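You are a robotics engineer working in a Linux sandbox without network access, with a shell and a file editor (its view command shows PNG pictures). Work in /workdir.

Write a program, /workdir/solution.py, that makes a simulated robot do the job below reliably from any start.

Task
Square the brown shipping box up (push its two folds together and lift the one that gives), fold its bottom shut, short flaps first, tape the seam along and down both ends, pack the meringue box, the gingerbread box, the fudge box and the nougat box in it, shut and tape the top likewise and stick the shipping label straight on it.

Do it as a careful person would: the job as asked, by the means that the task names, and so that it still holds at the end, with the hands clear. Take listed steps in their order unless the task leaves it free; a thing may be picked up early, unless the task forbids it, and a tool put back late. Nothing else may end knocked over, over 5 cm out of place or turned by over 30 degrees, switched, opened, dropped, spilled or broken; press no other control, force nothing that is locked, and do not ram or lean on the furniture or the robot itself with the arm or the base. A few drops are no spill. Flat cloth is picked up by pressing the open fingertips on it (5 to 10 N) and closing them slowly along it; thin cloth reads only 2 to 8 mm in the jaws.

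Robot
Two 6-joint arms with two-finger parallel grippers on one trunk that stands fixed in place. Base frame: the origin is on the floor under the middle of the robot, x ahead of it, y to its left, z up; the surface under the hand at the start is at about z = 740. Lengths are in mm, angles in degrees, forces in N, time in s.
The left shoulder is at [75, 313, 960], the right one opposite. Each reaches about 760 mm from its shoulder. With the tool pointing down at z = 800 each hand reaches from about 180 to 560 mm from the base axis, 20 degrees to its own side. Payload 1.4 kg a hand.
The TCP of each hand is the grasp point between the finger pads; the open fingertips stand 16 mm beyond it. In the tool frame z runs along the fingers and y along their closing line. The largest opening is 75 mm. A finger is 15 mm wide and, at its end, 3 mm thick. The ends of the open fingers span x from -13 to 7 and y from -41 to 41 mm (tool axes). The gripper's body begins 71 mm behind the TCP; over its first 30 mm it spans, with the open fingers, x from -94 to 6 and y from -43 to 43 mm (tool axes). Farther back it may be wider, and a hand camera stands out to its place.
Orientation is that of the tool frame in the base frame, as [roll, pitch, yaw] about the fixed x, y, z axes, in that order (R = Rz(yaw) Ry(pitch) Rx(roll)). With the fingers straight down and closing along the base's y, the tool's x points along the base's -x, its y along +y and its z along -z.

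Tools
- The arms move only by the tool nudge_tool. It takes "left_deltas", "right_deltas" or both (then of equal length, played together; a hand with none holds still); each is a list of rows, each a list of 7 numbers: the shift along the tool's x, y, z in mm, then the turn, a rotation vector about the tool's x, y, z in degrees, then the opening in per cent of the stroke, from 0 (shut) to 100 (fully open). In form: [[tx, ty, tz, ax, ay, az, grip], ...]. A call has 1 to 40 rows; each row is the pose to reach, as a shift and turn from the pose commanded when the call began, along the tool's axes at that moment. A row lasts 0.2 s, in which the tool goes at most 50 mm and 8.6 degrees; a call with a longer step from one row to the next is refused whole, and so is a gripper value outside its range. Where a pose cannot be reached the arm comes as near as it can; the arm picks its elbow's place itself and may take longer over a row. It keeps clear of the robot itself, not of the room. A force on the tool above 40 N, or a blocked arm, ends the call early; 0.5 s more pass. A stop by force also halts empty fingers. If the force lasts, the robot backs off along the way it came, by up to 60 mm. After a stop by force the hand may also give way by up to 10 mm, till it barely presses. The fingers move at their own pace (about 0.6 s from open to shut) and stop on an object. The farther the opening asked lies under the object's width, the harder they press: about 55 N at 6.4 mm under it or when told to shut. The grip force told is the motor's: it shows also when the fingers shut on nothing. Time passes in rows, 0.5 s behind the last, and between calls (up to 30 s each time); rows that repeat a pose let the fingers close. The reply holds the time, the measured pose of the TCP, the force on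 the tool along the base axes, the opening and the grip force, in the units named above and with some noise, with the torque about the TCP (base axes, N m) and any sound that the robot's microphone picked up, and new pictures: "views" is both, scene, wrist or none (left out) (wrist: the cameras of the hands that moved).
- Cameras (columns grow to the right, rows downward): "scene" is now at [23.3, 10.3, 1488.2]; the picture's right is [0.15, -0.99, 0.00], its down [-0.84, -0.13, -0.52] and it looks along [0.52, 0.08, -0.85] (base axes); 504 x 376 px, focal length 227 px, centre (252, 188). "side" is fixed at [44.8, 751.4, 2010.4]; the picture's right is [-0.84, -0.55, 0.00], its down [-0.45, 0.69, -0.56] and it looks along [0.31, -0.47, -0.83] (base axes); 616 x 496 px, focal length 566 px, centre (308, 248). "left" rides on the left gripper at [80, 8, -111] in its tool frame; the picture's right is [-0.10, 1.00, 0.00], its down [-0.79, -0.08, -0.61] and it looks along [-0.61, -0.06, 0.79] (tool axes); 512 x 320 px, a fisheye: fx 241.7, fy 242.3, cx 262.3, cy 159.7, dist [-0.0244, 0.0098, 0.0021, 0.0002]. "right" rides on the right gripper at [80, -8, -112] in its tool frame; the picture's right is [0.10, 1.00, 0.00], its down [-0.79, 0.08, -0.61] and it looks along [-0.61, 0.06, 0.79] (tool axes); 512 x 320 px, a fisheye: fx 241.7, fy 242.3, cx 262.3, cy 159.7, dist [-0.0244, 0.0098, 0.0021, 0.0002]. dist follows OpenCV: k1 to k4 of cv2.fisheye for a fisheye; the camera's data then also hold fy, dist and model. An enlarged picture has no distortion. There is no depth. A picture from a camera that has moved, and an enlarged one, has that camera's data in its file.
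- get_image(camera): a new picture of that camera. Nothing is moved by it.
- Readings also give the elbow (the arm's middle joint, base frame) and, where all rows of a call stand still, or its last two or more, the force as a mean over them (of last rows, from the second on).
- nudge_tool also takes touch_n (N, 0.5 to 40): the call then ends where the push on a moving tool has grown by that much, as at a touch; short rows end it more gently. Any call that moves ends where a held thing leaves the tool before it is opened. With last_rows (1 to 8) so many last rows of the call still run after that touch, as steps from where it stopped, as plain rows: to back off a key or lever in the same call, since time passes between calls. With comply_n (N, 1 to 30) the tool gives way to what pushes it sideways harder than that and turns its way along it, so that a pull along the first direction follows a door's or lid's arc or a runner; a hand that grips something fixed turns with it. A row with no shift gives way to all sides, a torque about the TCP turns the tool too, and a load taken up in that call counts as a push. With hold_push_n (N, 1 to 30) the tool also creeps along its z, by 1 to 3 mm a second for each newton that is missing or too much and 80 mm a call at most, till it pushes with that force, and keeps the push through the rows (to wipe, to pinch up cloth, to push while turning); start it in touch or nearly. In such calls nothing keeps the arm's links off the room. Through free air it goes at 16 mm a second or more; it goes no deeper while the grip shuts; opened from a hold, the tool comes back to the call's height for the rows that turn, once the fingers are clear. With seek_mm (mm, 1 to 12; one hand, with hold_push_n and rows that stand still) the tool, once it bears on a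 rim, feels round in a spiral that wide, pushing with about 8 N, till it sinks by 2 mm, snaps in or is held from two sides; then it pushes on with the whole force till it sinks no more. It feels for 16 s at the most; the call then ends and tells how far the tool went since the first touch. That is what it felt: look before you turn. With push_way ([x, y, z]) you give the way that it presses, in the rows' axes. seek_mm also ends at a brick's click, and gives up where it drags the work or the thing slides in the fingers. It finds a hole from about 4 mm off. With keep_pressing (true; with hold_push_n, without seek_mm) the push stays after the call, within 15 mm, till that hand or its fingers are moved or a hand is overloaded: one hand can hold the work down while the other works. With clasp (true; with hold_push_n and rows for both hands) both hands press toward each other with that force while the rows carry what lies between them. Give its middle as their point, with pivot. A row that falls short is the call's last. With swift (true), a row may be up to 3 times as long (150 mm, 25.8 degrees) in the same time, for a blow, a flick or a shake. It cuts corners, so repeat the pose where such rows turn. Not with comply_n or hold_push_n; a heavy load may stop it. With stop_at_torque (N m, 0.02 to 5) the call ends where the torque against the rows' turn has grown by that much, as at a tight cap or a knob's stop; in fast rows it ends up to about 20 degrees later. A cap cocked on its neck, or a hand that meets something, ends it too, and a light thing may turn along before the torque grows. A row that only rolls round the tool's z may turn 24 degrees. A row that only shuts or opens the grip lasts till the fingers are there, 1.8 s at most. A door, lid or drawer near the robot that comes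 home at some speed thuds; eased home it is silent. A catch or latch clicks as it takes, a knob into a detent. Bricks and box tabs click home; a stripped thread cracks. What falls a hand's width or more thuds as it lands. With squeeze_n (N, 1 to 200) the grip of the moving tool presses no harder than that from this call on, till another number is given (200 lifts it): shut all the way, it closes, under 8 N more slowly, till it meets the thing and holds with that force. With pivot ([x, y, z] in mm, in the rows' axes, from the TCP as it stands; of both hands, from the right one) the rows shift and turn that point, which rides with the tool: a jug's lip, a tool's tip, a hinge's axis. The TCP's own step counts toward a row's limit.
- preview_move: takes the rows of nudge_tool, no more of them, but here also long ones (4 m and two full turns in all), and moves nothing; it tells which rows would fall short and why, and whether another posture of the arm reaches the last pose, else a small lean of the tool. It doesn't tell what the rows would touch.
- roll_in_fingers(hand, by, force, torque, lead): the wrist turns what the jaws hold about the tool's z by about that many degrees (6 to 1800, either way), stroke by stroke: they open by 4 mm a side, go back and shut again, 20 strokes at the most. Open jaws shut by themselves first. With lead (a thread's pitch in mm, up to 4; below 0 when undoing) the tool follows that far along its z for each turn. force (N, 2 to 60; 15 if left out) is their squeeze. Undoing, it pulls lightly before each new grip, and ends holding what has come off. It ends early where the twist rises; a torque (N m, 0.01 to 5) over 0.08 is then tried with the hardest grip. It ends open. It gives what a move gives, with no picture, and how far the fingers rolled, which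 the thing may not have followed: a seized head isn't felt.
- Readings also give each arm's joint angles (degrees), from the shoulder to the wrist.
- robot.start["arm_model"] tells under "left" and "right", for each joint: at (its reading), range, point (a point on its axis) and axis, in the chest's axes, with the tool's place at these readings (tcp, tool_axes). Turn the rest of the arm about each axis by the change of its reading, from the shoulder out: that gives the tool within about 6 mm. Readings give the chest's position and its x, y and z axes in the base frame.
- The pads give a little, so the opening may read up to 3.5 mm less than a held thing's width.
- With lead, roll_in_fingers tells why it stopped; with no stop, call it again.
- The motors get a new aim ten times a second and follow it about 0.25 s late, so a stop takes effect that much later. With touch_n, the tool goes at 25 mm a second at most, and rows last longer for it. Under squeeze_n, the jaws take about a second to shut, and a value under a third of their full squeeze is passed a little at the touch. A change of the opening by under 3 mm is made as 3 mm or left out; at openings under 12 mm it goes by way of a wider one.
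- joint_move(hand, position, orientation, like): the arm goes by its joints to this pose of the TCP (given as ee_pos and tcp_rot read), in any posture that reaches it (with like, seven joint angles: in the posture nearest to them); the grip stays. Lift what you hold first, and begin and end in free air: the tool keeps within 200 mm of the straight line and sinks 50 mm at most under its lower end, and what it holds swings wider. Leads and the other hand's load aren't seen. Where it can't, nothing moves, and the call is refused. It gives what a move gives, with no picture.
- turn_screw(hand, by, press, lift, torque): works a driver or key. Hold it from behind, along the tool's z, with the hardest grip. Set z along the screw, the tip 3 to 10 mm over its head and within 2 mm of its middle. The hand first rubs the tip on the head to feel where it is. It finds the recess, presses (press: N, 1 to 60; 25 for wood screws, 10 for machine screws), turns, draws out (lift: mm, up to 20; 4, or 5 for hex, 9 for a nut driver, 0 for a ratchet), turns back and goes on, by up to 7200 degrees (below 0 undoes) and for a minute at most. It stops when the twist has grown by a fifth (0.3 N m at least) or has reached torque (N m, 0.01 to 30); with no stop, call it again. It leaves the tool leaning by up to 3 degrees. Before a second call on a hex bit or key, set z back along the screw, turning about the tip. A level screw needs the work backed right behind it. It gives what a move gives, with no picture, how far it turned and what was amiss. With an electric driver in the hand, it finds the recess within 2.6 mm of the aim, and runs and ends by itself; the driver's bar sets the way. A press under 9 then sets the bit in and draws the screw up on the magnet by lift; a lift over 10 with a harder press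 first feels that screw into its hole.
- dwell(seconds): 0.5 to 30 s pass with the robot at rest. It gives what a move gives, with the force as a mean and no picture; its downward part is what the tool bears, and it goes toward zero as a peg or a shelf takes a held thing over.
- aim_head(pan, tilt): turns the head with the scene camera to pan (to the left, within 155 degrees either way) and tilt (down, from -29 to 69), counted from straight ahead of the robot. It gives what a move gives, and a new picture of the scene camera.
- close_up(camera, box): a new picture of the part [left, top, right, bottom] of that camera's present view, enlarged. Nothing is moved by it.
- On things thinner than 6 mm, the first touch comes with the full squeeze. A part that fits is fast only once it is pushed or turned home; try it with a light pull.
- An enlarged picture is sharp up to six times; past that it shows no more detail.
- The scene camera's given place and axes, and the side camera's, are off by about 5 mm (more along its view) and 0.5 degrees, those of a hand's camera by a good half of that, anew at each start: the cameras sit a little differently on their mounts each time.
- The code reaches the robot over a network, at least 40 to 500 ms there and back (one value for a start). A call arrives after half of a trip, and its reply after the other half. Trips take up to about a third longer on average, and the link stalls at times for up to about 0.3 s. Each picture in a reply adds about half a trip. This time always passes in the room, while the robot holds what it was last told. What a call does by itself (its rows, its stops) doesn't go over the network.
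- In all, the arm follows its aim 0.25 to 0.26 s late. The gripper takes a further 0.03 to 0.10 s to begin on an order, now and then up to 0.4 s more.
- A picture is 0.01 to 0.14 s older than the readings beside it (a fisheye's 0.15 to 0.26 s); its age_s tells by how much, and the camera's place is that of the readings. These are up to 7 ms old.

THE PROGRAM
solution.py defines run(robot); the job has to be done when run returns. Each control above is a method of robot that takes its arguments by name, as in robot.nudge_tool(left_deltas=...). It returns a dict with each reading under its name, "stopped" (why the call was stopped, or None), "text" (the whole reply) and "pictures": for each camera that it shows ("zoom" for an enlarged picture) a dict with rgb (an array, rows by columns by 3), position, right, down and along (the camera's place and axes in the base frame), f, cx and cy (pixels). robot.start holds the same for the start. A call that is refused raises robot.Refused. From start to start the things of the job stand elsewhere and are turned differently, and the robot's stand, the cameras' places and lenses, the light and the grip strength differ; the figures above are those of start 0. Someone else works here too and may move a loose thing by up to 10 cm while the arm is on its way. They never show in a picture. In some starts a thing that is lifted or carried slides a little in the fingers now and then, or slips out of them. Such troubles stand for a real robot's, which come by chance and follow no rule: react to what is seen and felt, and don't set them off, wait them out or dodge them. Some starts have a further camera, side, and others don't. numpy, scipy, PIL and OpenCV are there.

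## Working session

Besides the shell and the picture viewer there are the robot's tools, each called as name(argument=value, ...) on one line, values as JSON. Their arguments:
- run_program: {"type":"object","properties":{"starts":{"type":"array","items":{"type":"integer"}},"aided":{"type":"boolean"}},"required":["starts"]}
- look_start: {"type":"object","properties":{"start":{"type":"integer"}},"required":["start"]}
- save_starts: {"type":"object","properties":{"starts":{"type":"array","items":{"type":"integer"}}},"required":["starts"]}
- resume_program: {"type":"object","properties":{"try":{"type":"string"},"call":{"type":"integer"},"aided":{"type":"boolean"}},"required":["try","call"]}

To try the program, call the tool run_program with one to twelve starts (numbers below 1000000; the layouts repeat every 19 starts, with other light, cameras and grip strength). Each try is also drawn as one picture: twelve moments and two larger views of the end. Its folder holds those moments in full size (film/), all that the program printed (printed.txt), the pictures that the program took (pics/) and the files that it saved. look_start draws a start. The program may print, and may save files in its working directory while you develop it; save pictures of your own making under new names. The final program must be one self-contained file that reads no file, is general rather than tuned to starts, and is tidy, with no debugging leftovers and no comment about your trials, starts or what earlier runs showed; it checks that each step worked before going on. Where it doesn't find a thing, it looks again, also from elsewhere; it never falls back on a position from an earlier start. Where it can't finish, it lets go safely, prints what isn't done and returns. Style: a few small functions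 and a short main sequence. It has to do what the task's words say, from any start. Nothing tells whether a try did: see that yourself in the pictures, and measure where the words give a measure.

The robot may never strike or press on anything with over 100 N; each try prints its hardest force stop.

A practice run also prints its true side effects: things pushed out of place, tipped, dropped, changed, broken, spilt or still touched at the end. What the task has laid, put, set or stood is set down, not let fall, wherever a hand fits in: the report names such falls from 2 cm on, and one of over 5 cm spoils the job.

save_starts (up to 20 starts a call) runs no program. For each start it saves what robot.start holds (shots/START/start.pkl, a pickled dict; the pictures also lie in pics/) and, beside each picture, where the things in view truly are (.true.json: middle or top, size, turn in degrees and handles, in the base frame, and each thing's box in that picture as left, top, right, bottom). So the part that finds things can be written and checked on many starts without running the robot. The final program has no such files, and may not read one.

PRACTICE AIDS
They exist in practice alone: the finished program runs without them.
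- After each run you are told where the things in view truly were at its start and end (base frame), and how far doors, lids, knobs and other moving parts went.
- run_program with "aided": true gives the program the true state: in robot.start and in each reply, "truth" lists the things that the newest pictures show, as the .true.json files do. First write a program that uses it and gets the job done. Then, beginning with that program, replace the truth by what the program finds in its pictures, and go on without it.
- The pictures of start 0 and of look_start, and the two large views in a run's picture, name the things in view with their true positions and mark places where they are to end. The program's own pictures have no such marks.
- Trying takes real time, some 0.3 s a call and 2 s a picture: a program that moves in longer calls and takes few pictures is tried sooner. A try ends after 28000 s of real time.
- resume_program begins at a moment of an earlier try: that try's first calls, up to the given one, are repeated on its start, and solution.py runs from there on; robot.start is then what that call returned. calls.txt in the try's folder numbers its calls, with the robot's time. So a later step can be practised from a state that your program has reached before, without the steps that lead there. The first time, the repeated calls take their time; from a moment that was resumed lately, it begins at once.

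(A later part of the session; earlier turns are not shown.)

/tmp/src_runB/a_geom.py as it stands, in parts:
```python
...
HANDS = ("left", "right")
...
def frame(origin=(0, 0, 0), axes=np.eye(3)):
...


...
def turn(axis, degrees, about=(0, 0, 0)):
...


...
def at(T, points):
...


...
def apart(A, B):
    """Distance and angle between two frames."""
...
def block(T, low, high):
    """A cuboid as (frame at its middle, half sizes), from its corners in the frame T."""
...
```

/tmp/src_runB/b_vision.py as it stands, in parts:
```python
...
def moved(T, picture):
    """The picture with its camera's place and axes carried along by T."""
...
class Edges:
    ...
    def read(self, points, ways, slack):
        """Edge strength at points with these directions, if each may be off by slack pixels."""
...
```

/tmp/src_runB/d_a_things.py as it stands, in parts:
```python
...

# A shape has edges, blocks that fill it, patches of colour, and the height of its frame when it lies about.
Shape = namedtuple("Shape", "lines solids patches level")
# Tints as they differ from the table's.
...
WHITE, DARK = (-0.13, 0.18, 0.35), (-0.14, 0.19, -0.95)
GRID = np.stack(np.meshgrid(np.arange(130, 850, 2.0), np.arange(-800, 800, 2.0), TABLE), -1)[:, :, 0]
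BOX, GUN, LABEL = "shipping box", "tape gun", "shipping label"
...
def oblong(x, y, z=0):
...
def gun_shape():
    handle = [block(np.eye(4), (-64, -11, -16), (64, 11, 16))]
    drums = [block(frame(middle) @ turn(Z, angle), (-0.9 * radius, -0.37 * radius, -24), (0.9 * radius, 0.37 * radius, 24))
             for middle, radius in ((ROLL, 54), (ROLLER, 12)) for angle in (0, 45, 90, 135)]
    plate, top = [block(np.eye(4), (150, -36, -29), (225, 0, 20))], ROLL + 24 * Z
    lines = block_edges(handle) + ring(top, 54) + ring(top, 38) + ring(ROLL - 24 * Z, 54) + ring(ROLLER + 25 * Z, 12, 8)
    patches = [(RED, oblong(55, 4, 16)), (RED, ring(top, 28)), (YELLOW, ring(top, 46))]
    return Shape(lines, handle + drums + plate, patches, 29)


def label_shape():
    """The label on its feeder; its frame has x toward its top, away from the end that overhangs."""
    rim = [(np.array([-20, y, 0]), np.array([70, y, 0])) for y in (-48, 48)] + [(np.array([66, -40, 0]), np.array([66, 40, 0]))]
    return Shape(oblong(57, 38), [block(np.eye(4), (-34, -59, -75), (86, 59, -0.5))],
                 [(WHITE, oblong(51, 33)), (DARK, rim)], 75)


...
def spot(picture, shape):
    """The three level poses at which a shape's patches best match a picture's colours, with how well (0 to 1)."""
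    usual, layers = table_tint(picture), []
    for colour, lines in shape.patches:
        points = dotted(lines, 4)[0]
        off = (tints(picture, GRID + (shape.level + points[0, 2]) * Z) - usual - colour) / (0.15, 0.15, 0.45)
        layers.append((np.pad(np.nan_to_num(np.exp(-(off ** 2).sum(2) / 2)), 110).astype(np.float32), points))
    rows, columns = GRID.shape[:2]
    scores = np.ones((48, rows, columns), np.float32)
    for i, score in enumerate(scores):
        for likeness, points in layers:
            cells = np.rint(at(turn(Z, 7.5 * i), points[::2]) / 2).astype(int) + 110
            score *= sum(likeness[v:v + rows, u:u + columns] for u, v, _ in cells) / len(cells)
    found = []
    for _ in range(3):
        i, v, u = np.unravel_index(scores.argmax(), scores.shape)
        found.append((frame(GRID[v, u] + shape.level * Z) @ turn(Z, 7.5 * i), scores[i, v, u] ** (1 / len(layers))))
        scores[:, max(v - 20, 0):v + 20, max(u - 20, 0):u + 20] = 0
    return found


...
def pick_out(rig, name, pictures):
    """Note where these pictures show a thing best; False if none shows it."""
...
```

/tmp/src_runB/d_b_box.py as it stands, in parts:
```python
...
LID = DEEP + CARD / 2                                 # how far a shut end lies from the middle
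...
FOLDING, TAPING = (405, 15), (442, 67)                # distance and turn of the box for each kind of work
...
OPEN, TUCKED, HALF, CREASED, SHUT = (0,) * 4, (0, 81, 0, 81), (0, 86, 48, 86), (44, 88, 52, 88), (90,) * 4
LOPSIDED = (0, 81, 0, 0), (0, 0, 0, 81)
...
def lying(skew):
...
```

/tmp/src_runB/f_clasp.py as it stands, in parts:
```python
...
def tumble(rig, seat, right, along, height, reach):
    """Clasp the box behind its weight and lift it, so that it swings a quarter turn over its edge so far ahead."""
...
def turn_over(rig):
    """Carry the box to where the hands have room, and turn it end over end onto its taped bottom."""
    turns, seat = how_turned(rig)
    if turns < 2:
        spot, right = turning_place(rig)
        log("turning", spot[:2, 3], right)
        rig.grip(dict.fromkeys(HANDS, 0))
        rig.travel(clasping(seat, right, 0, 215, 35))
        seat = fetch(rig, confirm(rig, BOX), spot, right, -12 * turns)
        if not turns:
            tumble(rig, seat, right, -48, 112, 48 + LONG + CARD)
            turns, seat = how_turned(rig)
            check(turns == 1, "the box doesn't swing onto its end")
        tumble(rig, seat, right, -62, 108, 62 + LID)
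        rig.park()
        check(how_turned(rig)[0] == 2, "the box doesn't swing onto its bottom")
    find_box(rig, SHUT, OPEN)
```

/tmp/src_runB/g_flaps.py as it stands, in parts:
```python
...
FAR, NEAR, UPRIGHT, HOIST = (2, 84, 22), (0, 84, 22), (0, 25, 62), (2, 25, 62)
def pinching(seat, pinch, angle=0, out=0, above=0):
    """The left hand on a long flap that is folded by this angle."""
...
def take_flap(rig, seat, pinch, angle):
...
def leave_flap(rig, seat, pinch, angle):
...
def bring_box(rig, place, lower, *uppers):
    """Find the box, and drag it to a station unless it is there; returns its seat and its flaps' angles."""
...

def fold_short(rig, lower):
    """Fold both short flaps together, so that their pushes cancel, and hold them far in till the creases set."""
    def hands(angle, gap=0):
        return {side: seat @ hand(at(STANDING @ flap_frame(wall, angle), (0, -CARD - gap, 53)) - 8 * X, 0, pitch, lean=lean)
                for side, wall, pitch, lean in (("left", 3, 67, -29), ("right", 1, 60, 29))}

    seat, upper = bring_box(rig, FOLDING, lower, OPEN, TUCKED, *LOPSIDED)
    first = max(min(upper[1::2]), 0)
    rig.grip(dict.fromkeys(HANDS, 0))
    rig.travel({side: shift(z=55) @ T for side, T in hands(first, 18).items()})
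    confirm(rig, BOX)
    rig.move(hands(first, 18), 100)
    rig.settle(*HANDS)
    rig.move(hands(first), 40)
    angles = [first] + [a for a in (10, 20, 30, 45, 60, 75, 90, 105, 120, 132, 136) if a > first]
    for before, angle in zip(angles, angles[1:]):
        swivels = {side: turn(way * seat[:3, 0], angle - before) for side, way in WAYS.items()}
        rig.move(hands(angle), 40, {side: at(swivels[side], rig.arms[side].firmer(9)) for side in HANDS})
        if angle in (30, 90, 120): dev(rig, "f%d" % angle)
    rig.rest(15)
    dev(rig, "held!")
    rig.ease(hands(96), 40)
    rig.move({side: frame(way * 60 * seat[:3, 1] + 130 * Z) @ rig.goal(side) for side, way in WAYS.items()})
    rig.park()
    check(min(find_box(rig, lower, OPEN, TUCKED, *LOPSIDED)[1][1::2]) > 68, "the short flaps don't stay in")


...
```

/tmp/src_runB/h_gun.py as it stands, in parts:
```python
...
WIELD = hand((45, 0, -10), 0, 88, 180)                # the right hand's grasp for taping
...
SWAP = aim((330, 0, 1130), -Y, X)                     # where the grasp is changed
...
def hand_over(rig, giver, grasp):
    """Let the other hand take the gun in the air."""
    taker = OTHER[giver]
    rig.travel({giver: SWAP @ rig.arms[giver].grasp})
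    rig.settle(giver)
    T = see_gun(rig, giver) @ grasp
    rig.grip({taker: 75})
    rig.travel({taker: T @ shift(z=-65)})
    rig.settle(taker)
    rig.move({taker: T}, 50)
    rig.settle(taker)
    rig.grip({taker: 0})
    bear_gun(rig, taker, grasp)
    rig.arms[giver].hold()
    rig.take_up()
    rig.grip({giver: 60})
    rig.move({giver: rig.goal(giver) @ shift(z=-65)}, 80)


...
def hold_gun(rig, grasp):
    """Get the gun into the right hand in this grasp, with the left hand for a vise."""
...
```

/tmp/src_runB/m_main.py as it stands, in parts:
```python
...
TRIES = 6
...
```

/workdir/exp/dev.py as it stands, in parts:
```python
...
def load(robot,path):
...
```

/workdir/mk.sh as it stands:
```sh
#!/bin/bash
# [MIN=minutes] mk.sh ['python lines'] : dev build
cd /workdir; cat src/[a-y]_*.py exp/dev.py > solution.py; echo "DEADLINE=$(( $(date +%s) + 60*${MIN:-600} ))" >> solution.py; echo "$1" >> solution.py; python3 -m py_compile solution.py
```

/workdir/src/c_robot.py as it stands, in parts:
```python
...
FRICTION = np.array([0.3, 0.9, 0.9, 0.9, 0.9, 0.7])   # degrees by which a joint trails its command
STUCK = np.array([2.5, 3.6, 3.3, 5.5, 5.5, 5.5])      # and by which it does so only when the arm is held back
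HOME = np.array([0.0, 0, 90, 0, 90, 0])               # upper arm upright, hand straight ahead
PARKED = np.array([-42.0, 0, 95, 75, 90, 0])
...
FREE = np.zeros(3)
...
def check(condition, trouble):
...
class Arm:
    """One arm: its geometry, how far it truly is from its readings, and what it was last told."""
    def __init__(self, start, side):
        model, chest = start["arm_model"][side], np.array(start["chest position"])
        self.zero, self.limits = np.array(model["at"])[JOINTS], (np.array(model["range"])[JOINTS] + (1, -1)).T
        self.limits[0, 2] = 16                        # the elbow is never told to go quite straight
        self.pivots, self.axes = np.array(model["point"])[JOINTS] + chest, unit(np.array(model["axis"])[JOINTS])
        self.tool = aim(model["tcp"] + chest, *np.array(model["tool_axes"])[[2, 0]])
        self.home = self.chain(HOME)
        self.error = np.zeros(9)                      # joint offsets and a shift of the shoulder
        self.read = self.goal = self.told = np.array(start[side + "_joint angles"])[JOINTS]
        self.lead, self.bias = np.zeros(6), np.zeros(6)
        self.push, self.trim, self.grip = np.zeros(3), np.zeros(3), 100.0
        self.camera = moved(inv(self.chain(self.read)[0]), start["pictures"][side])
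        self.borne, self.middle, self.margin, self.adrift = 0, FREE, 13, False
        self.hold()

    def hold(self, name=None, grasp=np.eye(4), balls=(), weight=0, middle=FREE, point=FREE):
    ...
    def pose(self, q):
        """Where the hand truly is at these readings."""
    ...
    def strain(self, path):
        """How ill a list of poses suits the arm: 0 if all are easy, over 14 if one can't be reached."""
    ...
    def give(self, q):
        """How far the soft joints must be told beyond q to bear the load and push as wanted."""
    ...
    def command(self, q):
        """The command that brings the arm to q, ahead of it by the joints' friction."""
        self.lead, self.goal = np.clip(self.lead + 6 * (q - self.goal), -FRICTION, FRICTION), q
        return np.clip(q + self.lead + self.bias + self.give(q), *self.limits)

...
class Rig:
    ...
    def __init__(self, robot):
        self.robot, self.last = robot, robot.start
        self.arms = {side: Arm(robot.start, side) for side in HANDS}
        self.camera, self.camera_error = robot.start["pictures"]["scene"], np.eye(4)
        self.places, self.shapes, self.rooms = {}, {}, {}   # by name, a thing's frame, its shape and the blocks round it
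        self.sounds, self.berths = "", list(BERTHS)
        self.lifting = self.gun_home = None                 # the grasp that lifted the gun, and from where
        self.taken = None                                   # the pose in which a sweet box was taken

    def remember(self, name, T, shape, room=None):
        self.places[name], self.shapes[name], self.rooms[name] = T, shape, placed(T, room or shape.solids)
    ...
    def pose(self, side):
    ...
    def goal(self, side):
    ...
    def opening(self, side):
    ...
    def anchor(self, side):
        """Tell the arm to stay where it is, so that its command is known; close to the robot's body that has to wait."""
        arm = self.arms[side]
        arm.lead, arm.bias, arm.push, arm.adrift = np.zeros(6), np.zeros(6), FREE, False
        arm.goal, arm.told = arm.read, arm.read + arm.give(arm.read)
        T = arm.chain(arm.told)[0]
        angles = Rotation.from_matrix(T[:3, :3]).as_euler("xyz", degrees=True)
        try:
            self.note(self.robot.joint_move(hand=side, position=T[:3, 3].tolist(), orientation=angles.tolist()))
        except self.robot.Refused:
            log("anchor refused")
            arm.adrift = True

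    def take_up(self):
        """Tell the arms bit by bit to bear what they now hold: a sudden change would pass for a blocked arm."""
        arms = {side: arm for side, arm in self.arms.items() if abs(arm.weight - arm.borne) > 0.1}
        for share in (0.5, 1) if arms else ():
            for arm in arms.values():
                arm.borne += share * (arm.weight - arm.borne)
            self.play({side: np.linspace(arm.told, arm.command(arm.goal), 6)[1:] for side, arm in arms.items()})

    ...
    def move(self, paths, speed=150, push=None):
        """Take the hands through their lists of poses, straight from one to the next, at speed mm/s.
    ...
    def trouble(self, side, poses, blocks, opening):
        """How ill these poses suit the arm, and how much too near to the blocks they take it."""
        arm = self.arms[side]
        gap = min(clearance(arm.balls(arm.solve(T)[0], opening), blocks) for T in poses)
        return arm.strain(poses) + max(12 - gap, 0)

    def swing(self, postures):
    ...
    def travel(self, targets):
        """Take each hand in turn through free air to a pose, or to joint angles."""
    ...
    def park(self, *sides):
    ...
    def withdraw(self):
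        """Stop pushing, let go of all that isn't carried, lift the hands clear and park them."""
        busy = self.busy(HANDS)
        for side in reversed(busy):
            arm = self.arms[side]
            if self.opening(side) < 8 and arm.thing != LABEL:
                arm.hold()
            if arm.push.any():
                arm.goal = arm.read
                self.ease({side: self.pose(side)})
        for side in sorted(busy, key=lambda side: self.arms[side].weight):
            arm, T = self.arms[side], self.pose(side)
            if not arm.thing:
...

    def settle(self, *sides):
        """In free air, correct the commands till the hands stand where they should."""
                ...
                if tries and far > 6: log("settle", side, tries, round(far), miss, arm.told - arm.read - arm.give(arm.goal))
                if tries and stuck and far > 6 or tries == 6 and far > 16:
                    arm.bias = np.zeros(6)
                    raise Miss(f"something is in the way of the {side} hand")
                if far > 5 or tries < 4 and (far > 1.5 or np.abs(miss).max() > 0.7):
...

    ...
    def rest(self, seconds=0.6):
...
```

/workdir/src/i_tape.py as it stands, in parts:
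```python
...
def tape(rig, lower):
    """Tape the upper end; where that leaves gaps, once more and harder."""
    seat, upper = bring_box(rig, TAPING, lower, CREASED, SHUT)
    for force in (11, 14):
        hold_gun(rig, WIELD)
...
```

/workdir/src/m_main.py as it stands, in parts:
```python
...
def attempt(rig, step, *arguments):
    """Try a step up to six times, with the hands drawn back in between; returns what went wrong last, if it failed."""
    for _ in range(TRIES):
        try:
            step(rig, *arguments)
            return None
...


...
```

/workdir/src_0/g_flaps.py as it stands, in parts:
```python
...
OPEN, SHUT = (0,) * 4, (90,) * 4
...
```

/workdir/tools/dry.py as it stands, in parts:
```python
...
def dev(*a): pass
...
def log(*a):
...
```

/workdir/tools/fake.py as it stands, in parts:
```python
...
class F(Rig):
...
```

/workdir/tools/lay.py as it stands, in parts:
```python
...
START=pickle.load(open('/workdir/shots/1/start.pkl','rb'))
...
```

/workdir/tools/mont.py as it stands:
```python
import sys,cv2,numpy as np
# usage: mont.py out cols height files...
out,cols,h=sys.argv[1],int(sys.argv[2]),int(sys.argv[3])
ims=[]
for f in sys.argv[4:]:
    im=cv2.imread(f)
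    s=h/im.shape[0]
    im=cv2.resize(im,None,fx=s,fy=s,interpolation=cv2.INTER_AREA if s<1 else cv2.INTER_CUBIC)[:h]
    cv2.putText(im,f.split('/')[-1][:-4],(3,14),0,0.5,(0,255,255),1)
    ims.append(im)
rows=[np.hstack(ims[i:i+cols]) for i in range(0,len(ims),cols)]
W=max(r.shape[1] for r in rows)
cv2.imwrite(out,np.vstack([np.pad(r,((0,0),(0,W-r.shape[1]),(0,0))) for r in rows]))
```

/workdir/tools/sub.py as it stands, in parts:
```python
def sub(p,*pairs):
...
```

```bash
cd /workdir; cat exp/dev.py; cat /tmp/v2.py; cat tools/fake.py; cat l.sh m.sh d.sh
```

```text
# ---- dev helpers
import pickle,os,time as _time
np.set_printoptions(precision=1,suppress=True,linewidth=200)
LOG=open('log.txt','w');ALL=set();CUR=[''];NOPIC=[False]
def log(*a): print(*a,file=LOG,flush=True)
def things(r): return {t['name'].replace('brown shipping box','').strip():t for t in r.get('truth',[])}
class Counted:
    def __init__(s,robot,n=0): s._r,s.n,s.start,s.Refused=robot,n,robot.start,robot.Refused
    def __getattr__(s,k):
        f=getattr(s._r,k)
        def g(**a):
            s.n+=1;r=f(**a)
            for l in r['text'].splitlines():
                if 'heard' in l and 'rip' not in l: log('  #%d'%s.n,l)
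            return r
        return g
def dev(g,tag,P=None,rad=240):
    if NOPIC[0] or not('!' in tag or CUR[0] in ALL): return
    if BOX not in g.places: return
    if P is None: P=g.places[BOX][:3,3]*(1,1,0)+(0,0,850)
    if isinstance(P,str): r={};im=g.look(g.pose(P)[:3,3],45 if rad==240 else rad,P)['rgb'][:,:,::-1].copy()
    else:
        p=g.side or g.camera;P=np.array(P,float);size=np.array(p['rgb'].shape[1::-1])
        half=np.minimum(size/size[1]*rad*scale(p,P),size/2).astype(int);m=np.clip(project(p,P),half,size-half).astype(int)
        r=g.robot.close_up(camera='side' if g.side else 'scene',box=np.r_[m-half,m+half].tolist());im=r['pictures']['zoom']['rgb'][:,:,::-1].copy()
    os.makedirs('s',exist_ok=True)
    cv2.putText(im,'%d %s'%(g.robot.n,tag),(4,22),0,.7,(0,255,255),2);cv2.imwrite('s/%04d.png'%g.robot.n,im)
    t=things(r)
    if g.arms['right'].thing==GUN:
        log('   gun',(g.pose('right')@inv(g.arms['right'].grasp))[:3,3],at(g.pose('right'),g.arms['right'].point),'box',g.places[BOX][:3,3],[{a:b for a,b in v.items() if a in('centre','top','handles','yaw','tilt')} for k,v in t.items() if 'gun' in k])
    if CUR[0]=='turn_over': log('   box',[(k,{a:b for a,b in v.items() if a in('centre','top','yaw','tilt')}) for k,v in t.items() if k in('','inside')],'mid',(g.pose('left')+g.pose('right'))[:3,3]/2)
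    log('#%d'%g.robot.n,tag,'|',' '.join(f"{''.join(w[0] for w in k.split())}={v['now']:.0f}" for k,v in sorted(t.items()) if 'now' in v and abs(v['now'])>1.6),'| in',t.get('inside',{}).get('top'),t.get('inside',{}).get('yaw'),'| tips',g.pose('left')[:3,3],g.pose('right')[:3,3],'| F',np.round(g.last['left_force']).astype(int),np.round(g.last['right_force']).astype(int))
def save(g,name):
    os.makedirs('ck',exist_ok=True)
    pickle.dump(({n:(dict((k,tuple(s)) for k,s in v.items()) if n=='shapes' else v) for n,v in vars(g).items() if n not in('robot','arms')},{h:vars(a) for h,a in g.arms.items()},g.robot.n),open(f'ck/{name}.pkl','wb'))
def load(robot,path):
    G,A,n=pickle.load(open(path,'rb'))
    g=Rig.__new__(Rig);vars(g).update(G);g.robot=Counted(robot,n);g.arms={};g.shapes={k:Shape(*s) for k,s in g.shapes.items()}
    for h in A: g.arms[h]=Arm.__new__(Arm);vars(g.arms[h]).update(A[h])
    return g
UN=[0]
def unreach(*a):
    UN[0]+=1
    if UN[0]<4 or UN[0]%20==0: log('UNREACH',UN[0],*a)
_attempt,_Rig,_steps=attempt,Rig.__init__,list(STEPS)
def attempt(g,step,*a):
    i=next((i for i,s in enumerate(_steps) if s[1:]==(step,*a) and i>getattr(g,'done',-1)),None);CUR[0]=step.__name__;UN[0]=0
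    if i is not None: save(g,'%02d'%i)
    log('==',i,step.__name__,'call',g.robot.n,'t=%.0f'%g.last['time'],_time.strftime('%H:%M'),'cpu %.0f'%_time.process_time())
    if i is not None and _time.time()>DEADLINE: log('DEADLINE');raise SystemExit
    r=_attempt(g,step,*a)
    if r: log('GAVE UP')
    if i is not None: g.done=i
    if i==len(_steps)-1 and not r: log('ALL DONE t=%.0f'%g.last['time'],_time.strftime('%H:%M'))
    return r
NO=int(os.getcwd().split('start')[-1].split('_')[0]) if 'start' in os.getcwd() else -1
_calibrate=calibrate
def calibrate(g,side):
    f='/workdir/cache/%d_%s.npy'%(NO,side)
    if os.path.exists(f): g.arms[side].error=np.load(f);return
    _calibrate(g,side);np.save(f,g.arms[side].error)
for _i in (1,2): _steps[_i]=(_steps[_i][0],calibrate,_steps[_i][2])
_withdraw=Rig.withdraw
def withdraw(g): dev(g,'miss!');_withdraw(g)
Rig.withdraw=withdraw
_run=run
def run(robot):
    global STEPS
    if RESUME and robot.start['time']>1:
        R=RESUME[NO] if isinstance(RESUME,dict) else RESUME
        g=load(robot,'/workdir/runs/%s/ck/%02d.pkl'%R);STEPS=_steps[R[1]:LAST+1];Rig.__init__=lambda s,r:vars(s).update(vars(g))
    else:
        STEPS=_steps[:LAST+1];robot=Counted(robot)
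        if NO in EXP: STEPS=_steps[:EXP[NO][0]]+[('exp',*EXP[NO][1:])]
        def init(s,r): _Rig(s,r);s.side=r.start['pictures'].get('side')
        Rig.__init__=init
    _run(robot)
RESUME,LAST,EXP=None,99,{}
def tries(n):
    global TRIES
    TRIES=n
exec(open('/workdir/tools/fake.py').read());exec(open('/workdir/tools/pic.py').read().split("if __name__")[0])
import json,pickle
def lp(f):
    j=json.load(open(f[:-4]+'.json'));j=j.get('camera',j) if isinstance(j.get('camera'),dict) else j
    p={k:np.array(v) if isinstance(v,list) else v for k,v in j.items()};p['rgb']=cv2.imread(f)[:,:,::-1].copy();return p
for run,call in(('111_start25',1404),('111_start18',1295),('111_start29',None)):
    if call is None:
        call=int([l for l in open('/workdir/runs/%s/log.txt'%run) if '== 19' in l][0].split()[4])
    G,A,n=pickle.load(open('/workdir/runs/%s/ck/19.pkl'%run,'rb'))
    calls=[int(l.split()[0]) for l in open('/workdir/runs/'+run+'/calls.txt') if 'close_up' in l]
    for c in [c for c in calls if call-1<=c<=call+1]:
        p=moved(G['camera_error'],lp(picof(run,c)))
        spot=G['places'][BOX]@LABELLED
        T,fit=locate(Edges(p),SHAPES[LABEL].lines,spot,(25,25,0,0,0,20));print(run,c,fit,(inv(spot)@T)[:3,3])
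exec(open('/workdir/tools/lay.py').read())
def log(*a): print('   ',*a)
class F(Rig):
    def __init__(s,cam,pics):
        s.robot=type('R',(),{'start':START});Rig.__init__(s,s.robot);s.camera=cam;s.pics=list(pics)
        for a in s.arms.values(): a.read=PARKED.copy()
    def look(s,*a): return s.pics.pop(0) if len(s.pics)>1 else s.pics[0]
#!/bin/bash
# l.sh RUN [grep-pattern] : condensed log
cd /workdir; for d in runs/$1*; do echo "### $d"; grep -E "${2:-^==|MISS|STOP|UNREACH|heard|DONE|route}" $d/log.txt | cut -c1-${W:-200}; tail -n 6 $d/printed.txt | cut -c1-200; done
#!/bin/bash
# m.sh RUN from to [cols height]: montage of dev shots between two call numbers
cd /workdir; d=$(ls -d runs/$1* | head -1); python3 tools/mont.py view/a.png ${4:-5} ${5:-300} $(for f in $d/s/*.png; do n=$((10#$(basename $f .png))); [ $n -ge $2 -a $n -le $3 ] && echo $f; done)
#!/bin/bash
cd /workdir; python3 tools/dry.py 'range(0,19,2)' "$1" > /tmp/d0.txt 2>&1 &  python3 tools/dry.py 'range(1,19,2)' "$1" > /tmp/d1.txt 2>&1; wait; cat /tmp/d0.txt /tmp/d1.txt | sort -n | cut -c1-900
```

```bash
cd /workdir; grep -h "found shipping label" runs/11[13]_*/log.txt | head -0; for d in runs/11[13]_*; do echo $d $(grep -m1 "found shipping label" $d/log.txt); done; python3 tools/mont.py view/a.png 3 420 runs/113_start47/pics/007_zoom.png runs/113_start50/pics/007_zoom.png runs/113_start51/pics/007_zoom.png runs/113_start54/pics/007_zoom.png runs/113_start40/pics/007_zoom.png runs/113_start53/pics/007_zoom.png; head -20 runs/113_start47/calls.txt | cut -c1-200
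```

```text
runs/111_start1 found shipping label [570.9 394.9 815. ] 179.8 0.77
runs/111_start11 found shipping label [526. 343.8 815. ] 0.0 0.81
runs/111_start12 found shipping label [483.4 268.2 815. ] -151.0 0.87
runs/111_start15 found shipping label [532.6 357.4 815. ] -0.0 0.79
runs/111_start16 found shipping label [475.9 246.9 815. ] -179.9 0.8
runs/111_start18 found shipping label [482.4 343.7 815. ] 0.0 0.79
runs/111_start19 found shipping label [518.1 402.7 815. ] -18.7 0.76
runs/111_start25 found shipping label [534.6 175. 815. ] -15.2 0.78
runs/111_start27 found shipping label [639.4 165.6 815. ] 174.4 0.85
runs/111_start29 found shipping label [479.4 352.5 815. ] -9.1 0.79
runs/111_start3 found shipping label [482.3 313.9 815. ] -6.6 0.79
runs/111_start36 found shipping label [608.1 234.9 815. ] -12.0 0.77
runs/113_start38 found shipping label [512. 391.6 815. ] -19.3 0.75
runs/113_start40 found shipping label [447.2 360.2 815. ] -17.9 0.75
runs/113_start42 found shipping label [487.7 246.8 815. ] -0.1 0.81
runs/113_start43 found shipping label [545.3 228.2 815. ] -21.9 0.81
runs/113_start45 found shipping label [558.8 393.3 815. ] -8.2 0.79
runs/113_start47 found shipping label [649.8 379.8 815. ] -152.4 0.89
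runs/113_start50 found shipping label [492.2 276. 815. ] -150.6 0.82
runs/113_start51 found shipping label [493. 298.6 815. ] -179.6 0.77
runs/113_start52 found shipping label [521.3 290.8 815. ] -17.1 0.8
runs/113_start53 found shipping label [537. 341.5 815. ] 0.3 0.79
runs/113_start54 found shipping label [483.4 260.3 815. ] -179.7 0.8
runs/113_start55 found shipping label [612.2 226.5 815. ] -13.1 0.78
1 0.9 s joint_move
2 2.0 s joint_move
3 4.9 s nudge_tool
4 6.3 s aim_head
5 6.8 s close_up
6 8.2 s close_up
7 9.3 s close_up
8 9.8 s close_up
9 10.3 s close_up
10 19.4 s nudge_tool
11 23.2 s nudge_tool
12 24.7 s dwell
13 25.0 s close_up
14 30.6 s nudge_tool
15 32.1 s dwell
16 32.5 s close_up
17 37.6 s nudge_tool
18 39.1 s dwell
19 39.4 s close_up
20 42.5 s nudge_tool
```

View /workdir/view/a.png

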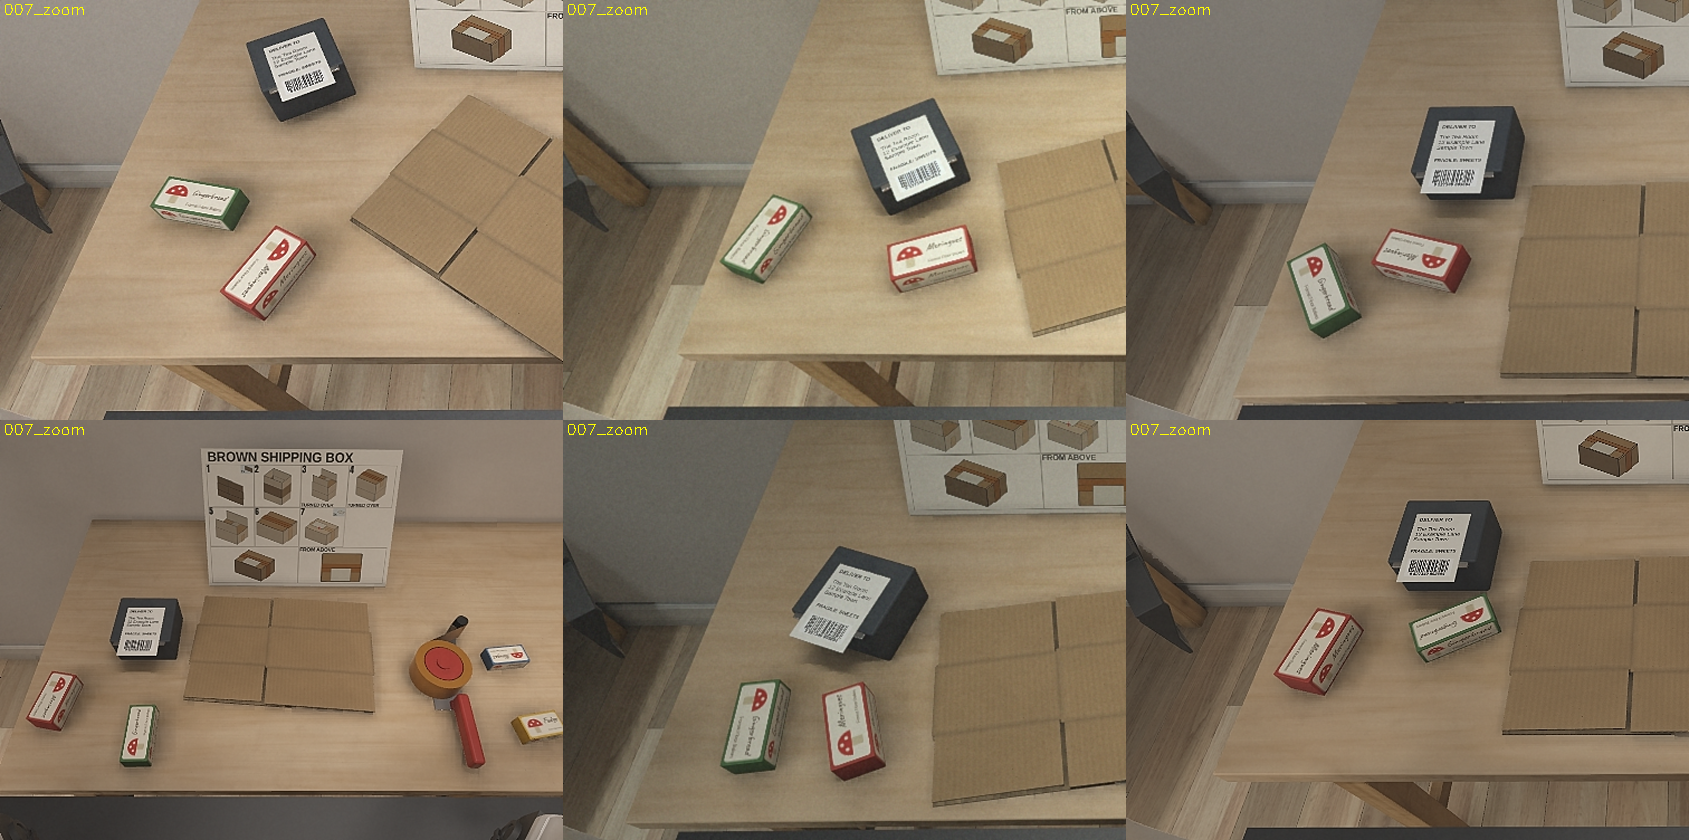

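```bash
cd /workdir; for d in runs/113_*; do echo "# $d"; grep -B1 -A1 "^STOP None" $d/log.txt | cut -c1-330 | head -12; done; echo; for d in runs/11[13]_*; do echo $d $(awk '/^== (5|14) /{f=1} f&&/^flaps/{print $2,$3,$4,$5,"|"; f=0}' $d/log.txt); done
```

```text
# runs/113_start38
# runs/113_start40
see gun right [ 2.5 -2.7 -1.4] [0.  0.1 2.9] 0.81
STOP None ["right hand out of reach, approached as far as the arm can: row 1 (row 1: the arm can't take that pose from this posture; short by 0.0 mm and 3.0 degrees)"] [(array([ 23.6,  -1.1, 126.4, -33.2,  42.7,  84.8]), array([-0.4,  0.8,  0.5,  0.5, -0.5,  1.6]), [-0.5, 0.1, -0.1])]
MISS tape an arm can't get there
# runs/113_start42
settle left 2 6 [-0.  -0.4 -0.6 -0.1 -0.1  0. ] [ 0.6  0.5  1.  -1.5  0.9  1.1]
STOP None ["right hand out of reach, approached as far as the arm can: row 1 (row 1: the arm can't take that pose from this posture; short by 0.0 mm and 3.0 degrees)"] [(array([ 25.9,  -6.3, 131.5, -33.3,  28. , -88.2]), array([ 0.1,  0.2, -0.6, -2.1,  0.3, -1.1]), [0.3, -0.5, -0.5])]
MISS put_gun an arm can't get there
# runs/113_start43
# runs/113_start45
#459 moved! | bbf=53 bw=92 fbf=35 lbf=88 lw=88 rbf=89 rw=88 | in [440.0, 20.0, 918.0] -25.0 | tips [345.3  17.9 967.4] [ 423.2    8.  1050.7] | F [0 0 5] [-2 -2 -2]
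STOP None ["left hand out of reach, approached as far as the arm can: row 1 (row 1: the arm can't take that pose from this posture; short by 0.0 mm and 3.0 degrees)"] [(array([ 44. , -15.1, 151.9, -31.6,  95.3,  42.5]), array([0.2, 1.1, 0.6, 1.5, 1.1, 0.2]), [-0.3, 0.8, 1.4])]
MISS fold_long an arm can't get there
--
#652 miss! | bbf=55 bw=91 fbf=80 ftf=-2 lbf=89 lw=89 rbf=89 | in [448.0, 37.0, 915.0] -23.0 | tips [359.7  51.5 923.9] [ 654.3  -43.1 1111. ] | F [ 0  0 22] [10  2 -3]
STOP None ['right hand out of reach, approached as far as the arm can: row 3 (row 3: the arm is stretched; short by 4.0 mm and 1.0 degrees)'] [(array([ 8.5, 61.2, 23.5, 16.3, 32.3,  3.5]), array([-0.6, -1.9,  4.7, -5.4, -0.1,  2.4]), [-7.2, -1.6, -3.8])]
MISS withdraw an arm can't get there
# runs/113_start47
confirm fudge box [-2.5 -2.8] 0.91 [-2.5 -2.8] 0.91
STOP None ["right hand out of reach, approached as far as the arm can: row 1 (row 1: the arm would meet the robot's body; short by 3.0 mm and 1.0 degrees)"] [(array([-21.3,  -0.5, 156.4,  -9.9,  96.5,   9.6]), array([ 0.4,  0.7,  0.6,  1.6,  1.1, -0.4]), [-1.4, -0.5, 1.7])]
MISS pack an arm can't get there
# runs/113_start50
# runs/113_start51
# runs/113_start52
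# runs/113_start53
#727 miss! | bbf=90 bw=92 fbf=90 rbf=90 rw=88 | in [411.0, -3.0, 748.0] 104.0 | tips [449.2 295.5 803. ] [ 267.5 -494.5 1002.4] | F [-14   2  28] [ 1 -1  0]
STOP None ["left hand out of reach, approached as far as the arm can: row 1 (row 1: the arm can't take that pose from this posture; short by 0.0 mm and 3.0 degrees)"] [(array([ -7.4,  23.2, 122.6,  13.3,  62.6, -66.7]), array([ 1. ,  6.4,  1.9, -8.7, -0.5, -2. ]), [-0.7, 0.5, 0.5])]
MISS withdraw an arm can't get there
--
#742 miss! | bbf=90 bw=92 fbf=90 rbf=90 rw=88 | in [411.0, -3.0, 748.0] 104.0 | tips [448.4 293.8 801.9] [ 267.5 -494.5 1002.4] | F [-17   3  27] [ 0 -2  0]
STOP None ["left hand out of reach, approached as far as the arm can: row 1 (row 1: the arm can't take that pose from this posture; short by 0.0 mm and 3.0 degrees)"] [(array([ -7.4,  23.1, 122.6,  13.3,  62.6, -66.7]), array([ 1. ,  6.1,  1.5, -8.6,  2.2, -1.9]), [0.2, 0.8, 1.4])]
MISS withdraw an arm can't get there
--
#757 miss! | bbf=90 bw=92 fbf=90 rbf=90 rw=88 | in [411.0, -3.0, 748.0] 104.0 | tips [447.1 292.7 800. ] [ 267.6 -495.  1002.9] | F [-13   2  24] [-1  0  0]
STOP None ["left hand out of reach, approached as far as the arm can: row 1 (row 1: the arm can't take that pose from this posture; short by 0.0 mm and 3.0 degrees)"] [(array([ -7.4,  23.2, 122.4,  13.5,  62.5, -67. ]), array([ 0.8,  5.9,  1.4, -8.2,  1.8, -1.8]), [-1.5, 0.2, 1.3])]
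MISS withdraw an arm can't get there
# runs/113_start54
see gun left [-5.1  0.8 -0.9] [ 0.  -0.   0.7] 0.82
STOP None ["left hand out of reach, approached as far as the arm can: row 1 (row 1: the arm can't take that pose from this posture; short by 0.0 mm and 4.0 degrees)"] [(array([ 30.6, -16.6, 139.5, -34.5,  28.5, -91.2]), array([ 0. ,  1.1,  0.7,  2.5,  0.7, -0.3]), [0.4, -0.4, 0.5])]
MISS tape an arm can't get there
--
see gun left [-2.9  0.  -0.3] [-0.  -0.3  1.6] 0.78
STOP None ["left hand out of reach, approached as far as the arm can: row 1 (row 1: the arm can't take that pose from this posture; short by 0.0 mm and 4.0 degrees)"] [(array([ 30.6, -16.5, 139.5, -34.5,  28.4, -91.2]), array([0.4, 0.8, 0.9, 1.6, 1. , 0.4]), [-0.1, -0.1, 0.7])]
MISS put_gun an arm can't get there
# runs/113_start55

runs/111_start1 (0, 0, 3, 0) |
runs/111_start11 (3, 0, 0, 6) |
runs/111_start12 (0, 0, 6, 3) |
runs/111_start15 (0, 0, 3, 3) |
runs/111_start16
runs/111_start18 (0, 0, 3, 3) | (0, 0, -3, 0) |
runs/111_start19 (0, 0, 3, 87) |
runs/111_start25 (0, 0, 3, 0) | (0, 0, 0, -3) |
runs/111_start27 (-3, 0, 9, 0) |
runs/111_start29 (0, 0, 0, 3) | (-3, 0, 0, 0) |
runs/111_start3 (0, 0, 6, 93) |
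runs/111_start36 (0, 0, 3, 3) |
runs/113_start38 (0, -3, 0, 6) | (-3, 0, 0, 0) |
runs/113_start40 (0, 0, 3, 3) | (-3, 0, 0, 0) |
runs/113_start42 (0, 0, 3, 3) | (0, 0, 0, 0) |
runs/113_start43 (0, 0, 3, 87) | (0, 0, 0, 0) |
runs/113_start45 (0, 0, 3, 84) | (-3, 0, 3, 0) |
runs/113_start47 (0, 0, 3, 90) | (0, 0, 0, 0) |
runs/113_start50 (0, 0, 0, 3) |
runs/113_start51 (0, 0, 3, 0) |
runs/113_start52 (0, 0, 3, 90) | (0, 0, 0, 0) |
runs/113_start53 (0, 0, 3, 84) |
runs/113_start54 (0, -3, 0, 6) | (0, 0, 0, 0) |
runs/113_start55 (0, 0, 3, 3) |
```

```bash
cd /workdir; cat > /tmp/ed1.py <<'EOF'
exec(open('/workdir/tools/sub.py').read())
# label faces the robot; overhang
sub('src/d_a_things.py','''# A shape has edges, blocks that fill it, patches of colour, and the height of its frame when it lies about.
Shape = namedtuple("Shape", "lines solids patches level")''','''# A shape has edges, blocks that fill it, patches of colour, the height of its frame when it lies about,
# and the turn within which it is sought.
Shape = namedtuple("Shape", "lines solids patches level sweep", defaults=[180])''')
sub('src/d_a_things.py','return Shape(lines, handle + drums + plate, patches, 29)','return Shape(lines, handle + drums + plate, patches, 29, 360)')
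sub('src/d_a_things.py','''    """The label on its feeder; its frame has x toward its top, away from the end that overhangs."""''','''    """The label on its feeder; its frame has x toward its top, away from the end that overhangs toward the robot."""''')
sub('src/d_a_things.py','''    return Shape(oblong(57, 38), [block(np.eye(4), (-34, -59, -75), (86, 59, -0.5))],
                 [(WHITE, oblong(51, 33)), (DARK, rim)], 75)''','''    solids = [block(np.eye(4), (-34, -59, -75), (86, 59, -0.5)), block(np.eye(4), (-60, -40, -8), (-34, 40, -0.5))]
    return Shape(oblong(57, 38), solids, [(WHITE, oblong(51, 33)), (DARK, rim)], 75)''')
sub('src/d_a_things.py','''    scores = np.ones((48, rows, columns), np.float32)
    for i, score in enumerate(scores):
        for likeness, points in layers:
            cells = np.rint(at(turn(Z, 7.5 * i), points[::2]) / 2).astype(int) + 110''','''    turns = [turn(Z, angle) for angle in np.arange(-shape.sweep / 2, shape.sweep / 2, 7.5)]
    scores = np.ones((len(turns), rows, columns), np.float32)
    for T, score in zip(turns, scores):
        for likeness, points in layers:
            cells = np.rint(at(T, points[::2]) / 2).astype(int) + 110''')
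sub('src/d_a_things.py','found.append((frame(GRID[v, u] + shape.level * Z) @ turn(Z, 7.5 * i), scores','found.append((frame(GRID[v, u] + shape.level * Z) @ turns[i], scores')
# load
sub('src/c_robot.py','''HOME = np.array''','''AT_REST = 0.6                                         # the share of a load that is taken up without moving
HOME = np.array''')
sub('src/c_robot.py','''        self.borne, self.middle, self.margin, self.adrift = 0, FREE, 13, False
''','''        self.borne, self.middle, self.margin, self.adrift = 0, FREE, 13, False
        self.balked = []                              # poses that something kept the hand from
''')
sub('src/c_robot.py','''        self.lead, self.goal = np.clip(self.lead + 6 * (q - self.goal), -FRICTION, FRICTION), q
''','''        self.borne += np.clip(self.weight - self.borne, 0, np.abs(q - self.goal).max() / 4)
        self.lead, self.goal = np.clip(self.lead + 6 * (q - self.goal), -FRICTION, FRICTION), q
''')
sub('src/c_robot.py','''        arm.goal, arm.told = arm.read, arm.read + arm.give(arm.read)
''','''        arm.goal, arm.borne = arm.read, AT_REST * arm.weight
        arm.told = arm.read + arm.give(arm.read)
''')
sub('src/c_robot.py','''        """Tell the arms bit by bit to bear what they now hold: a sudden change would pass for a blocked arm."""
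        arms = {side: arm for side, arm in self.arms.items() if abs(arm.weight - arm.borne) > 0.1}
        for share in (0.5, 1) if arms else ():
            for arm in arms.values():
                arm.borne += share * (arm.weight - arm.borne)
''','''        """Tell the arms bit by bit to bear most of what they now hold: all at once would pass for a blocked arm."""
        changes = {side: np.clip(arm.borne, AT_REST * arm.weight, arm.weight) - arm.borne for side, arm in self.arms.items()}
        arms = {side: arm for side, arm in self.arms.items() if abs(changes[side]) > 0.1}
        for _ in range(2 if arms else 0):
            for side, arm in arms.items():
                arm.borne += changes[side] / 2
''')
sub('src/c_robot.py','''        return arm.strain(poses) + max(12 - gap, 0)
''','''        balks = (min((angle for far, angle in (apart(T, B) for T in poses) if far < 30), default=90) for B in arm.balked)
        return arm.strain(poses) + max(12 - gap, 0) + sum(max(15 - angle, 0) for angle in balks)
''')
sub('src/c_robot.py','''        """How ill these poses suit the arm, and how much too near to the blocks they take it."""''','''        """How ill these poses suit the arm, and how much too near they take it to the blocks and to where it was balked."""''')
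sub('src/c_robot.py','''                if tries and stuck and far > 6 or tries == 6 and far > 16:
                    arm.bias = np.zeros(6)
''','''                if tries and stuck and far > (14 if tries == 1 else 6) or tries == 6 and far > 16:
                    arm.bias = np.zeros(6)
                    arm.balked.append(self.goal(side))
''')
sub('src/c_robot.py','''        """Stop pushing, let go of all that isn't carried, lift the hands clear and park them."""
        busy = self.busy(HANDS)
''','''        """Stop pushing, let go of all that isn't carried, lift the hands clear and park them; a vise stays as it is."""
        busy = self.busy(["right"] if self.arms["left"].thing == GUN and self.opening("left") > 8 else HANDS)
''')
sub('src/c_robot.py','''        self.taken = None                                   # the pose in which a sweet box was taken
''','''        self.taken = None                                   # the pose in which a sweet box was taken
        self.tries = 0                                      # how often the present step has failed
''')
sub('src/h_gun.py','''    rig.travel({giver: SWAP @ rig.arms[giver].grasp})
    rig.settle(giver)
    T = see_gun''','''    T = see_gun''')
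sub('src/i_tape.py','''    seat, upper = bring_box(rig, TAPING, lower, CREASED, SHUT)
''','''    if rig.arms["left"].thing == GUN:
        hold_gun(rig, WIELD)
        rig.park()
    seat, upper = bring_box(rig, TAPING, lower, CREASED, SHUT)
''')
sub('src/f_clasp.py','tumble(rig, seat, right, -62, 108, 62 + LID)','tumble(rig, seat, right, -56, 108, 56 + LID)')
sub('src/g_flaps.py','''def fold_short(rig, lower):''','''def flare(rig, seat, pinch, angle):
    """Bend a long flap outward: one that leans in jams the short flaps."""
    take_flap(rig, seat, pinch, angle)
    rig.move({"left": [pinching(seat, pinch, a) for a in (0, -10, -20)]}, 40, {"left": -9 * Z})
    rig.rest(3)
    dev(rig, "flared!")
    rig.move({"left": pinching(seat, pinch, 0)}, 40)
    leave_flap(rig, seat, pinch, 0)
    rig.park()


def fold_short(rig, lower):''')
sub('src/g_flaps.py','''    seat, upper = bring_box(rig, FOLDING, lower, OPEN, TUCKED, *LOPSIDED)
''','''    seat, upper = bring_box(rig, FOLDING, lower, OPEN, TUCKED, *LOPSIDED)
    for pinch in (HOIST, UPRIGHT):
        if upper[pinch[0]] >= (0 if rig.tries else 12):
            flare(rig, seat, pinch, upper[pinch[0]])
            seat, upper = bring_box(rig, FOLDING, lower, OPEN, TUCKED, *LOPSIDED)
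''')
sub('src/g_flaps.py','''        if angle in (30, 90, 120): dev(rig, "f%d" % angle)
''','''        log("lag", angle, [round(apart(rig.pose(side), rig.goal(side))[0]) for side in HANDS])
        check(angle > 90 or all(apart(rig.pose(side), rig.goal(side))[0] < 30 for side in HANDS), "a short flap jams")
''')
sub('src/m_main.py','''    for _ in range(TRIES):
        try:
''','''    for rig.tries in range(TRIES):
        try:
''')
EOF
python3 /tmp/ed1.py && ./mk.sh && cat tools/dry.py | head -80; python3 - <<'EOF'
exec(open('/workdir/tools/fake.py').read())
print(Arm(START,'left').limits, Arm(START,'right').limits)
EOF
```

```text
exec(open('/workdir/tools/lay.py').read())
import collections,inspect,os
GUNS={6:(389,-410,18),7:(387,-248,20),8:(486,-410,-6),9:(413,-232,-4),12:(420,-330,0),17:(505,-290,0)}
for n in range(114,124):
    s,r,z,w,q=pickle.load(open(f'/workdir/runs/085_start{n}/out.pkl','rb'))
    if n%19 in GUNS:
        G=locate(Edges(z[2]),SHAPES[GUN].lines,spot(z[2],SHAPES[GUN])[0][0],(8,8,0,0,0,8),SHAPES[GUN].solids)[0];GUNS[n%19]=(*G[:2,3],heading(G[:3,0]))
EASEL=670
def layout(n):
    T=truth(n);L={}
    for k in SWEETS: L[k]=shift(*T[k]['centre'][:2],TABLE)@turn(Z,T[k]['yaw'])
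    L[LABEL]=shift(*T[LABEL]['centre'])@turn(Z,T[LABEL]['yaw']+90)
    g=GUNS.get(n) or (*T['red tape gun']['handles'][0][:2],T['red tape gun']['yaw'])
    L[GUN]=shift(*g[:2],TABLE+29)@turn(Z,g[2]);return L
def dev(*a): pass
def unreach(*a): pass
def check(*a): pass
def confirm(rig,name,*a): return rig.places[name]
def find(rig,name): return rig.places[name]
def find_lying(rig,skews):
    if skews==SKEWS: return rig.places[BOX],(90 if rig.erected else 3)
    if skews[0]==55: rig.erected=True
    return rig.places[BOX],skews[0]
def search(rig,shapes): return (OPEN if OPEN in shapes else 96),rig.places[BOX],None
def find_box(rig,lower,*ups):
    upper=ups[0] if len(ups)!=2 or ups[0]==SHUT else ups[1] if ups[1] in(HALF,CREASED) else ups[0]
    S=rig.places[BOX]@shift(z=TABLE+(LID if lower==SHUT else BRIM)-rig.places[BOX][2,3])
    return rig.remember(BOX,S,standing(upper,lower),[box_room(upper)]),upper
def see_gun(rig,side): return rig.pose(side)@inv(rig.arms[side].grasp)
def tape_gaps(rig,*a):
    rig.tg=getattr(rig,'tg',0)+(rig.step[1:5]=='turn');return 20*(rig.step[1:5]=='turn' and rig.tg>1)
def how_turned(rig):
    rig.ht=getattr(rig,'ht',-1)+1
    if rig.ht==1: rig.places[BOX]=rig.places[BOX]@shift(y=-13)
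    return rig.ht,rig.places[BOX]
def label_shows(rig,g,s):
    rig.ls=getattr(rig,'ls',0)+1
    return g,0.7*(rig.ls>2)
class Dry(Rig):
    def __init__(s,n):
        s.robot=type('R',(),{'start':START});Rig.__init__(s,s.robot);s.erected=False;s.worst={};s.step='';s.notes=[]
        for a in s.arms.values(): a.read=a.goal=a.told=PARKED.copy()
        for k,T in layout(n).items(): s.remember(k,T,SHAPES[k])
        s.remember(BOX,bench(n),lying(3))
    def rest(s,*a): pass
    def take_up(s): pass
    def settle(s,*a): pass
    def bear(s,p,f): s.move(p);return dict.fromkeys(p,np.eye(4))
    def touch(s,p): s.move(p);return dict.fromkeys(p,1)
    def grip(s,o,squeeze=0):
        for h,v in o.items(): s.arms[h].grip=v/.75
    def bad(s,k,v,lim):
        if v<lim:
            f=[f for f in inspect.stack(0) if 'src/' in f.filename and 'c_robot' not in f.filename][0]
            key=(s.step,k)
            if v<s.worst.get(key,(99,))[0]: s.worst[key]=(v,f'{f.function}:{f.lineno}')
    def play(s,commands,**o):
        for i in range(len(next(iter(commands.values())))):
            for h in commands: s.arms[h].read=QS[h].pop(0)
            B={h:a.balls(a.read) for h,a in s.arms.items()}
            for h in commands:
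                a=s.arms[h];b=B[h]
                for k,bl in s.rooms.items():
                    if k not in(BOX,a.thing,s.target) or 0: s.bad(h[0]+'-'+k[:3],clearance(b,bl),6)
                s.bad(h[0]+'-easel',clearance(b,[block(shift(EASEL,0,TABLE)@turn(Y,30),(0,-450,0),(300,450,300))]),0)
                s.bad(h[0]+'-trunk',a.leeway(a.read),5)
                s.bad(h[0]+'-limit',np.minimum(a.read-a.limits[0],a.limits[1]-a.read).min(),2)
                s.bad(h[0]+'-table',(b[:,2]-b[:,3])[:len(b)-len(a.held)].min()-TABLE,-16)
            l,r=(B[h][:len(B[h])-len(s.arms[h].held)] for h in HANDS)
            s.bad('arms',(np.linalg.norm(l[:,None,:3]-r[:,:3],axis=2)-l[:,3:]-r[:,3]).min(),10)
        for h in commands: s.arms[h].told=commands[h][-1]
QS={h:[] for h in HANDS};RIG=[None]
_cmd,_solve=Arm.command,Arm.solve
def command(a,q):
    QS['left' if a is RIG[0].arms['left'] else 'right'].append(q);return _cmd(a,q)
Arm.command=command
def unreach(side,miss,*q):
    RIG[0].bad('reach',-miss,-1)
def log(*a):
    if not isinstance(a[0],str): return
[[-147.  -87.   16.  -87.    3. -117.]
 [ 172.  117.  174.   87.  177.  117.]] [[-147.  -87.   16.  -87.    3. -117.]
 [ 172.  117.  174.   87.  177.  117.]]
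```

```bash
cd /workdir; python3 - <<'EOF'
exec(open('/workdir/tools/sub.py').read())
sub('src/m_main.py','''    for rig.tries in range(TRIES):
        try:
''','''    for tries in range(TRIES):
        rig.tries = tries
        try:
''')
EOF
cat > /tmp/v3.py <<'EOF'
exec(open('/workdir/tools/fake.py').read())
import json,pickle,glob
def lp(f):
    j=json.load(open(f[:-4]+'.json'));j=j.get('camera',j) if isinstance(j.get('camera'),dict) else j
    p={k:np.array(v) if isinstance(v,list) else v for k,v in j.items()};p['rgb']=cv2.imread(f)[:,:,::-1].copy();return p
def log(*a): print('   ',*a,end='')
np.set_printoptions(precision=0,suppress=True)
for d in sorted(glob.glob('/workdir/runs/11[13]_*')):
    G,A,n=pickle.load(open(d+'/ck/01.pkl','rb'))
    calls=[int(l.split()[0]) for l in open(d+'/calls.txt') if 'close_up' in l and int(l.split()[0])<=n][-3:]
    P=[moved(G['camera_error'],lp(d+'/pics/%03d_zoom.png'%c)) for c in calls]
    g=F(G['camera'],P);g.remember(BOX,G['places'][BOX],lying(3))
    print('\n',d[-11:],end='')
    for name in (LABEL,'nougat box'): pick_out(g,name,P)
EOF
(python3 /tmp/v3.py > /tmp/v3.txt 2>&1; E=8 ./d.sh 'range(3,19)' > /tmp/dry.txt 2>&1) > /dev/null 2>&1 &
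./mk.sh '
def fn(g):
    for _ in range(2):
        hold_gun(g,WIELD);g.park();log("wield ok");put_gun(g);log("put ok")
EXP={n:(3,fn) for n in (45,51,54,55)}'
```

```text
(no output)
```

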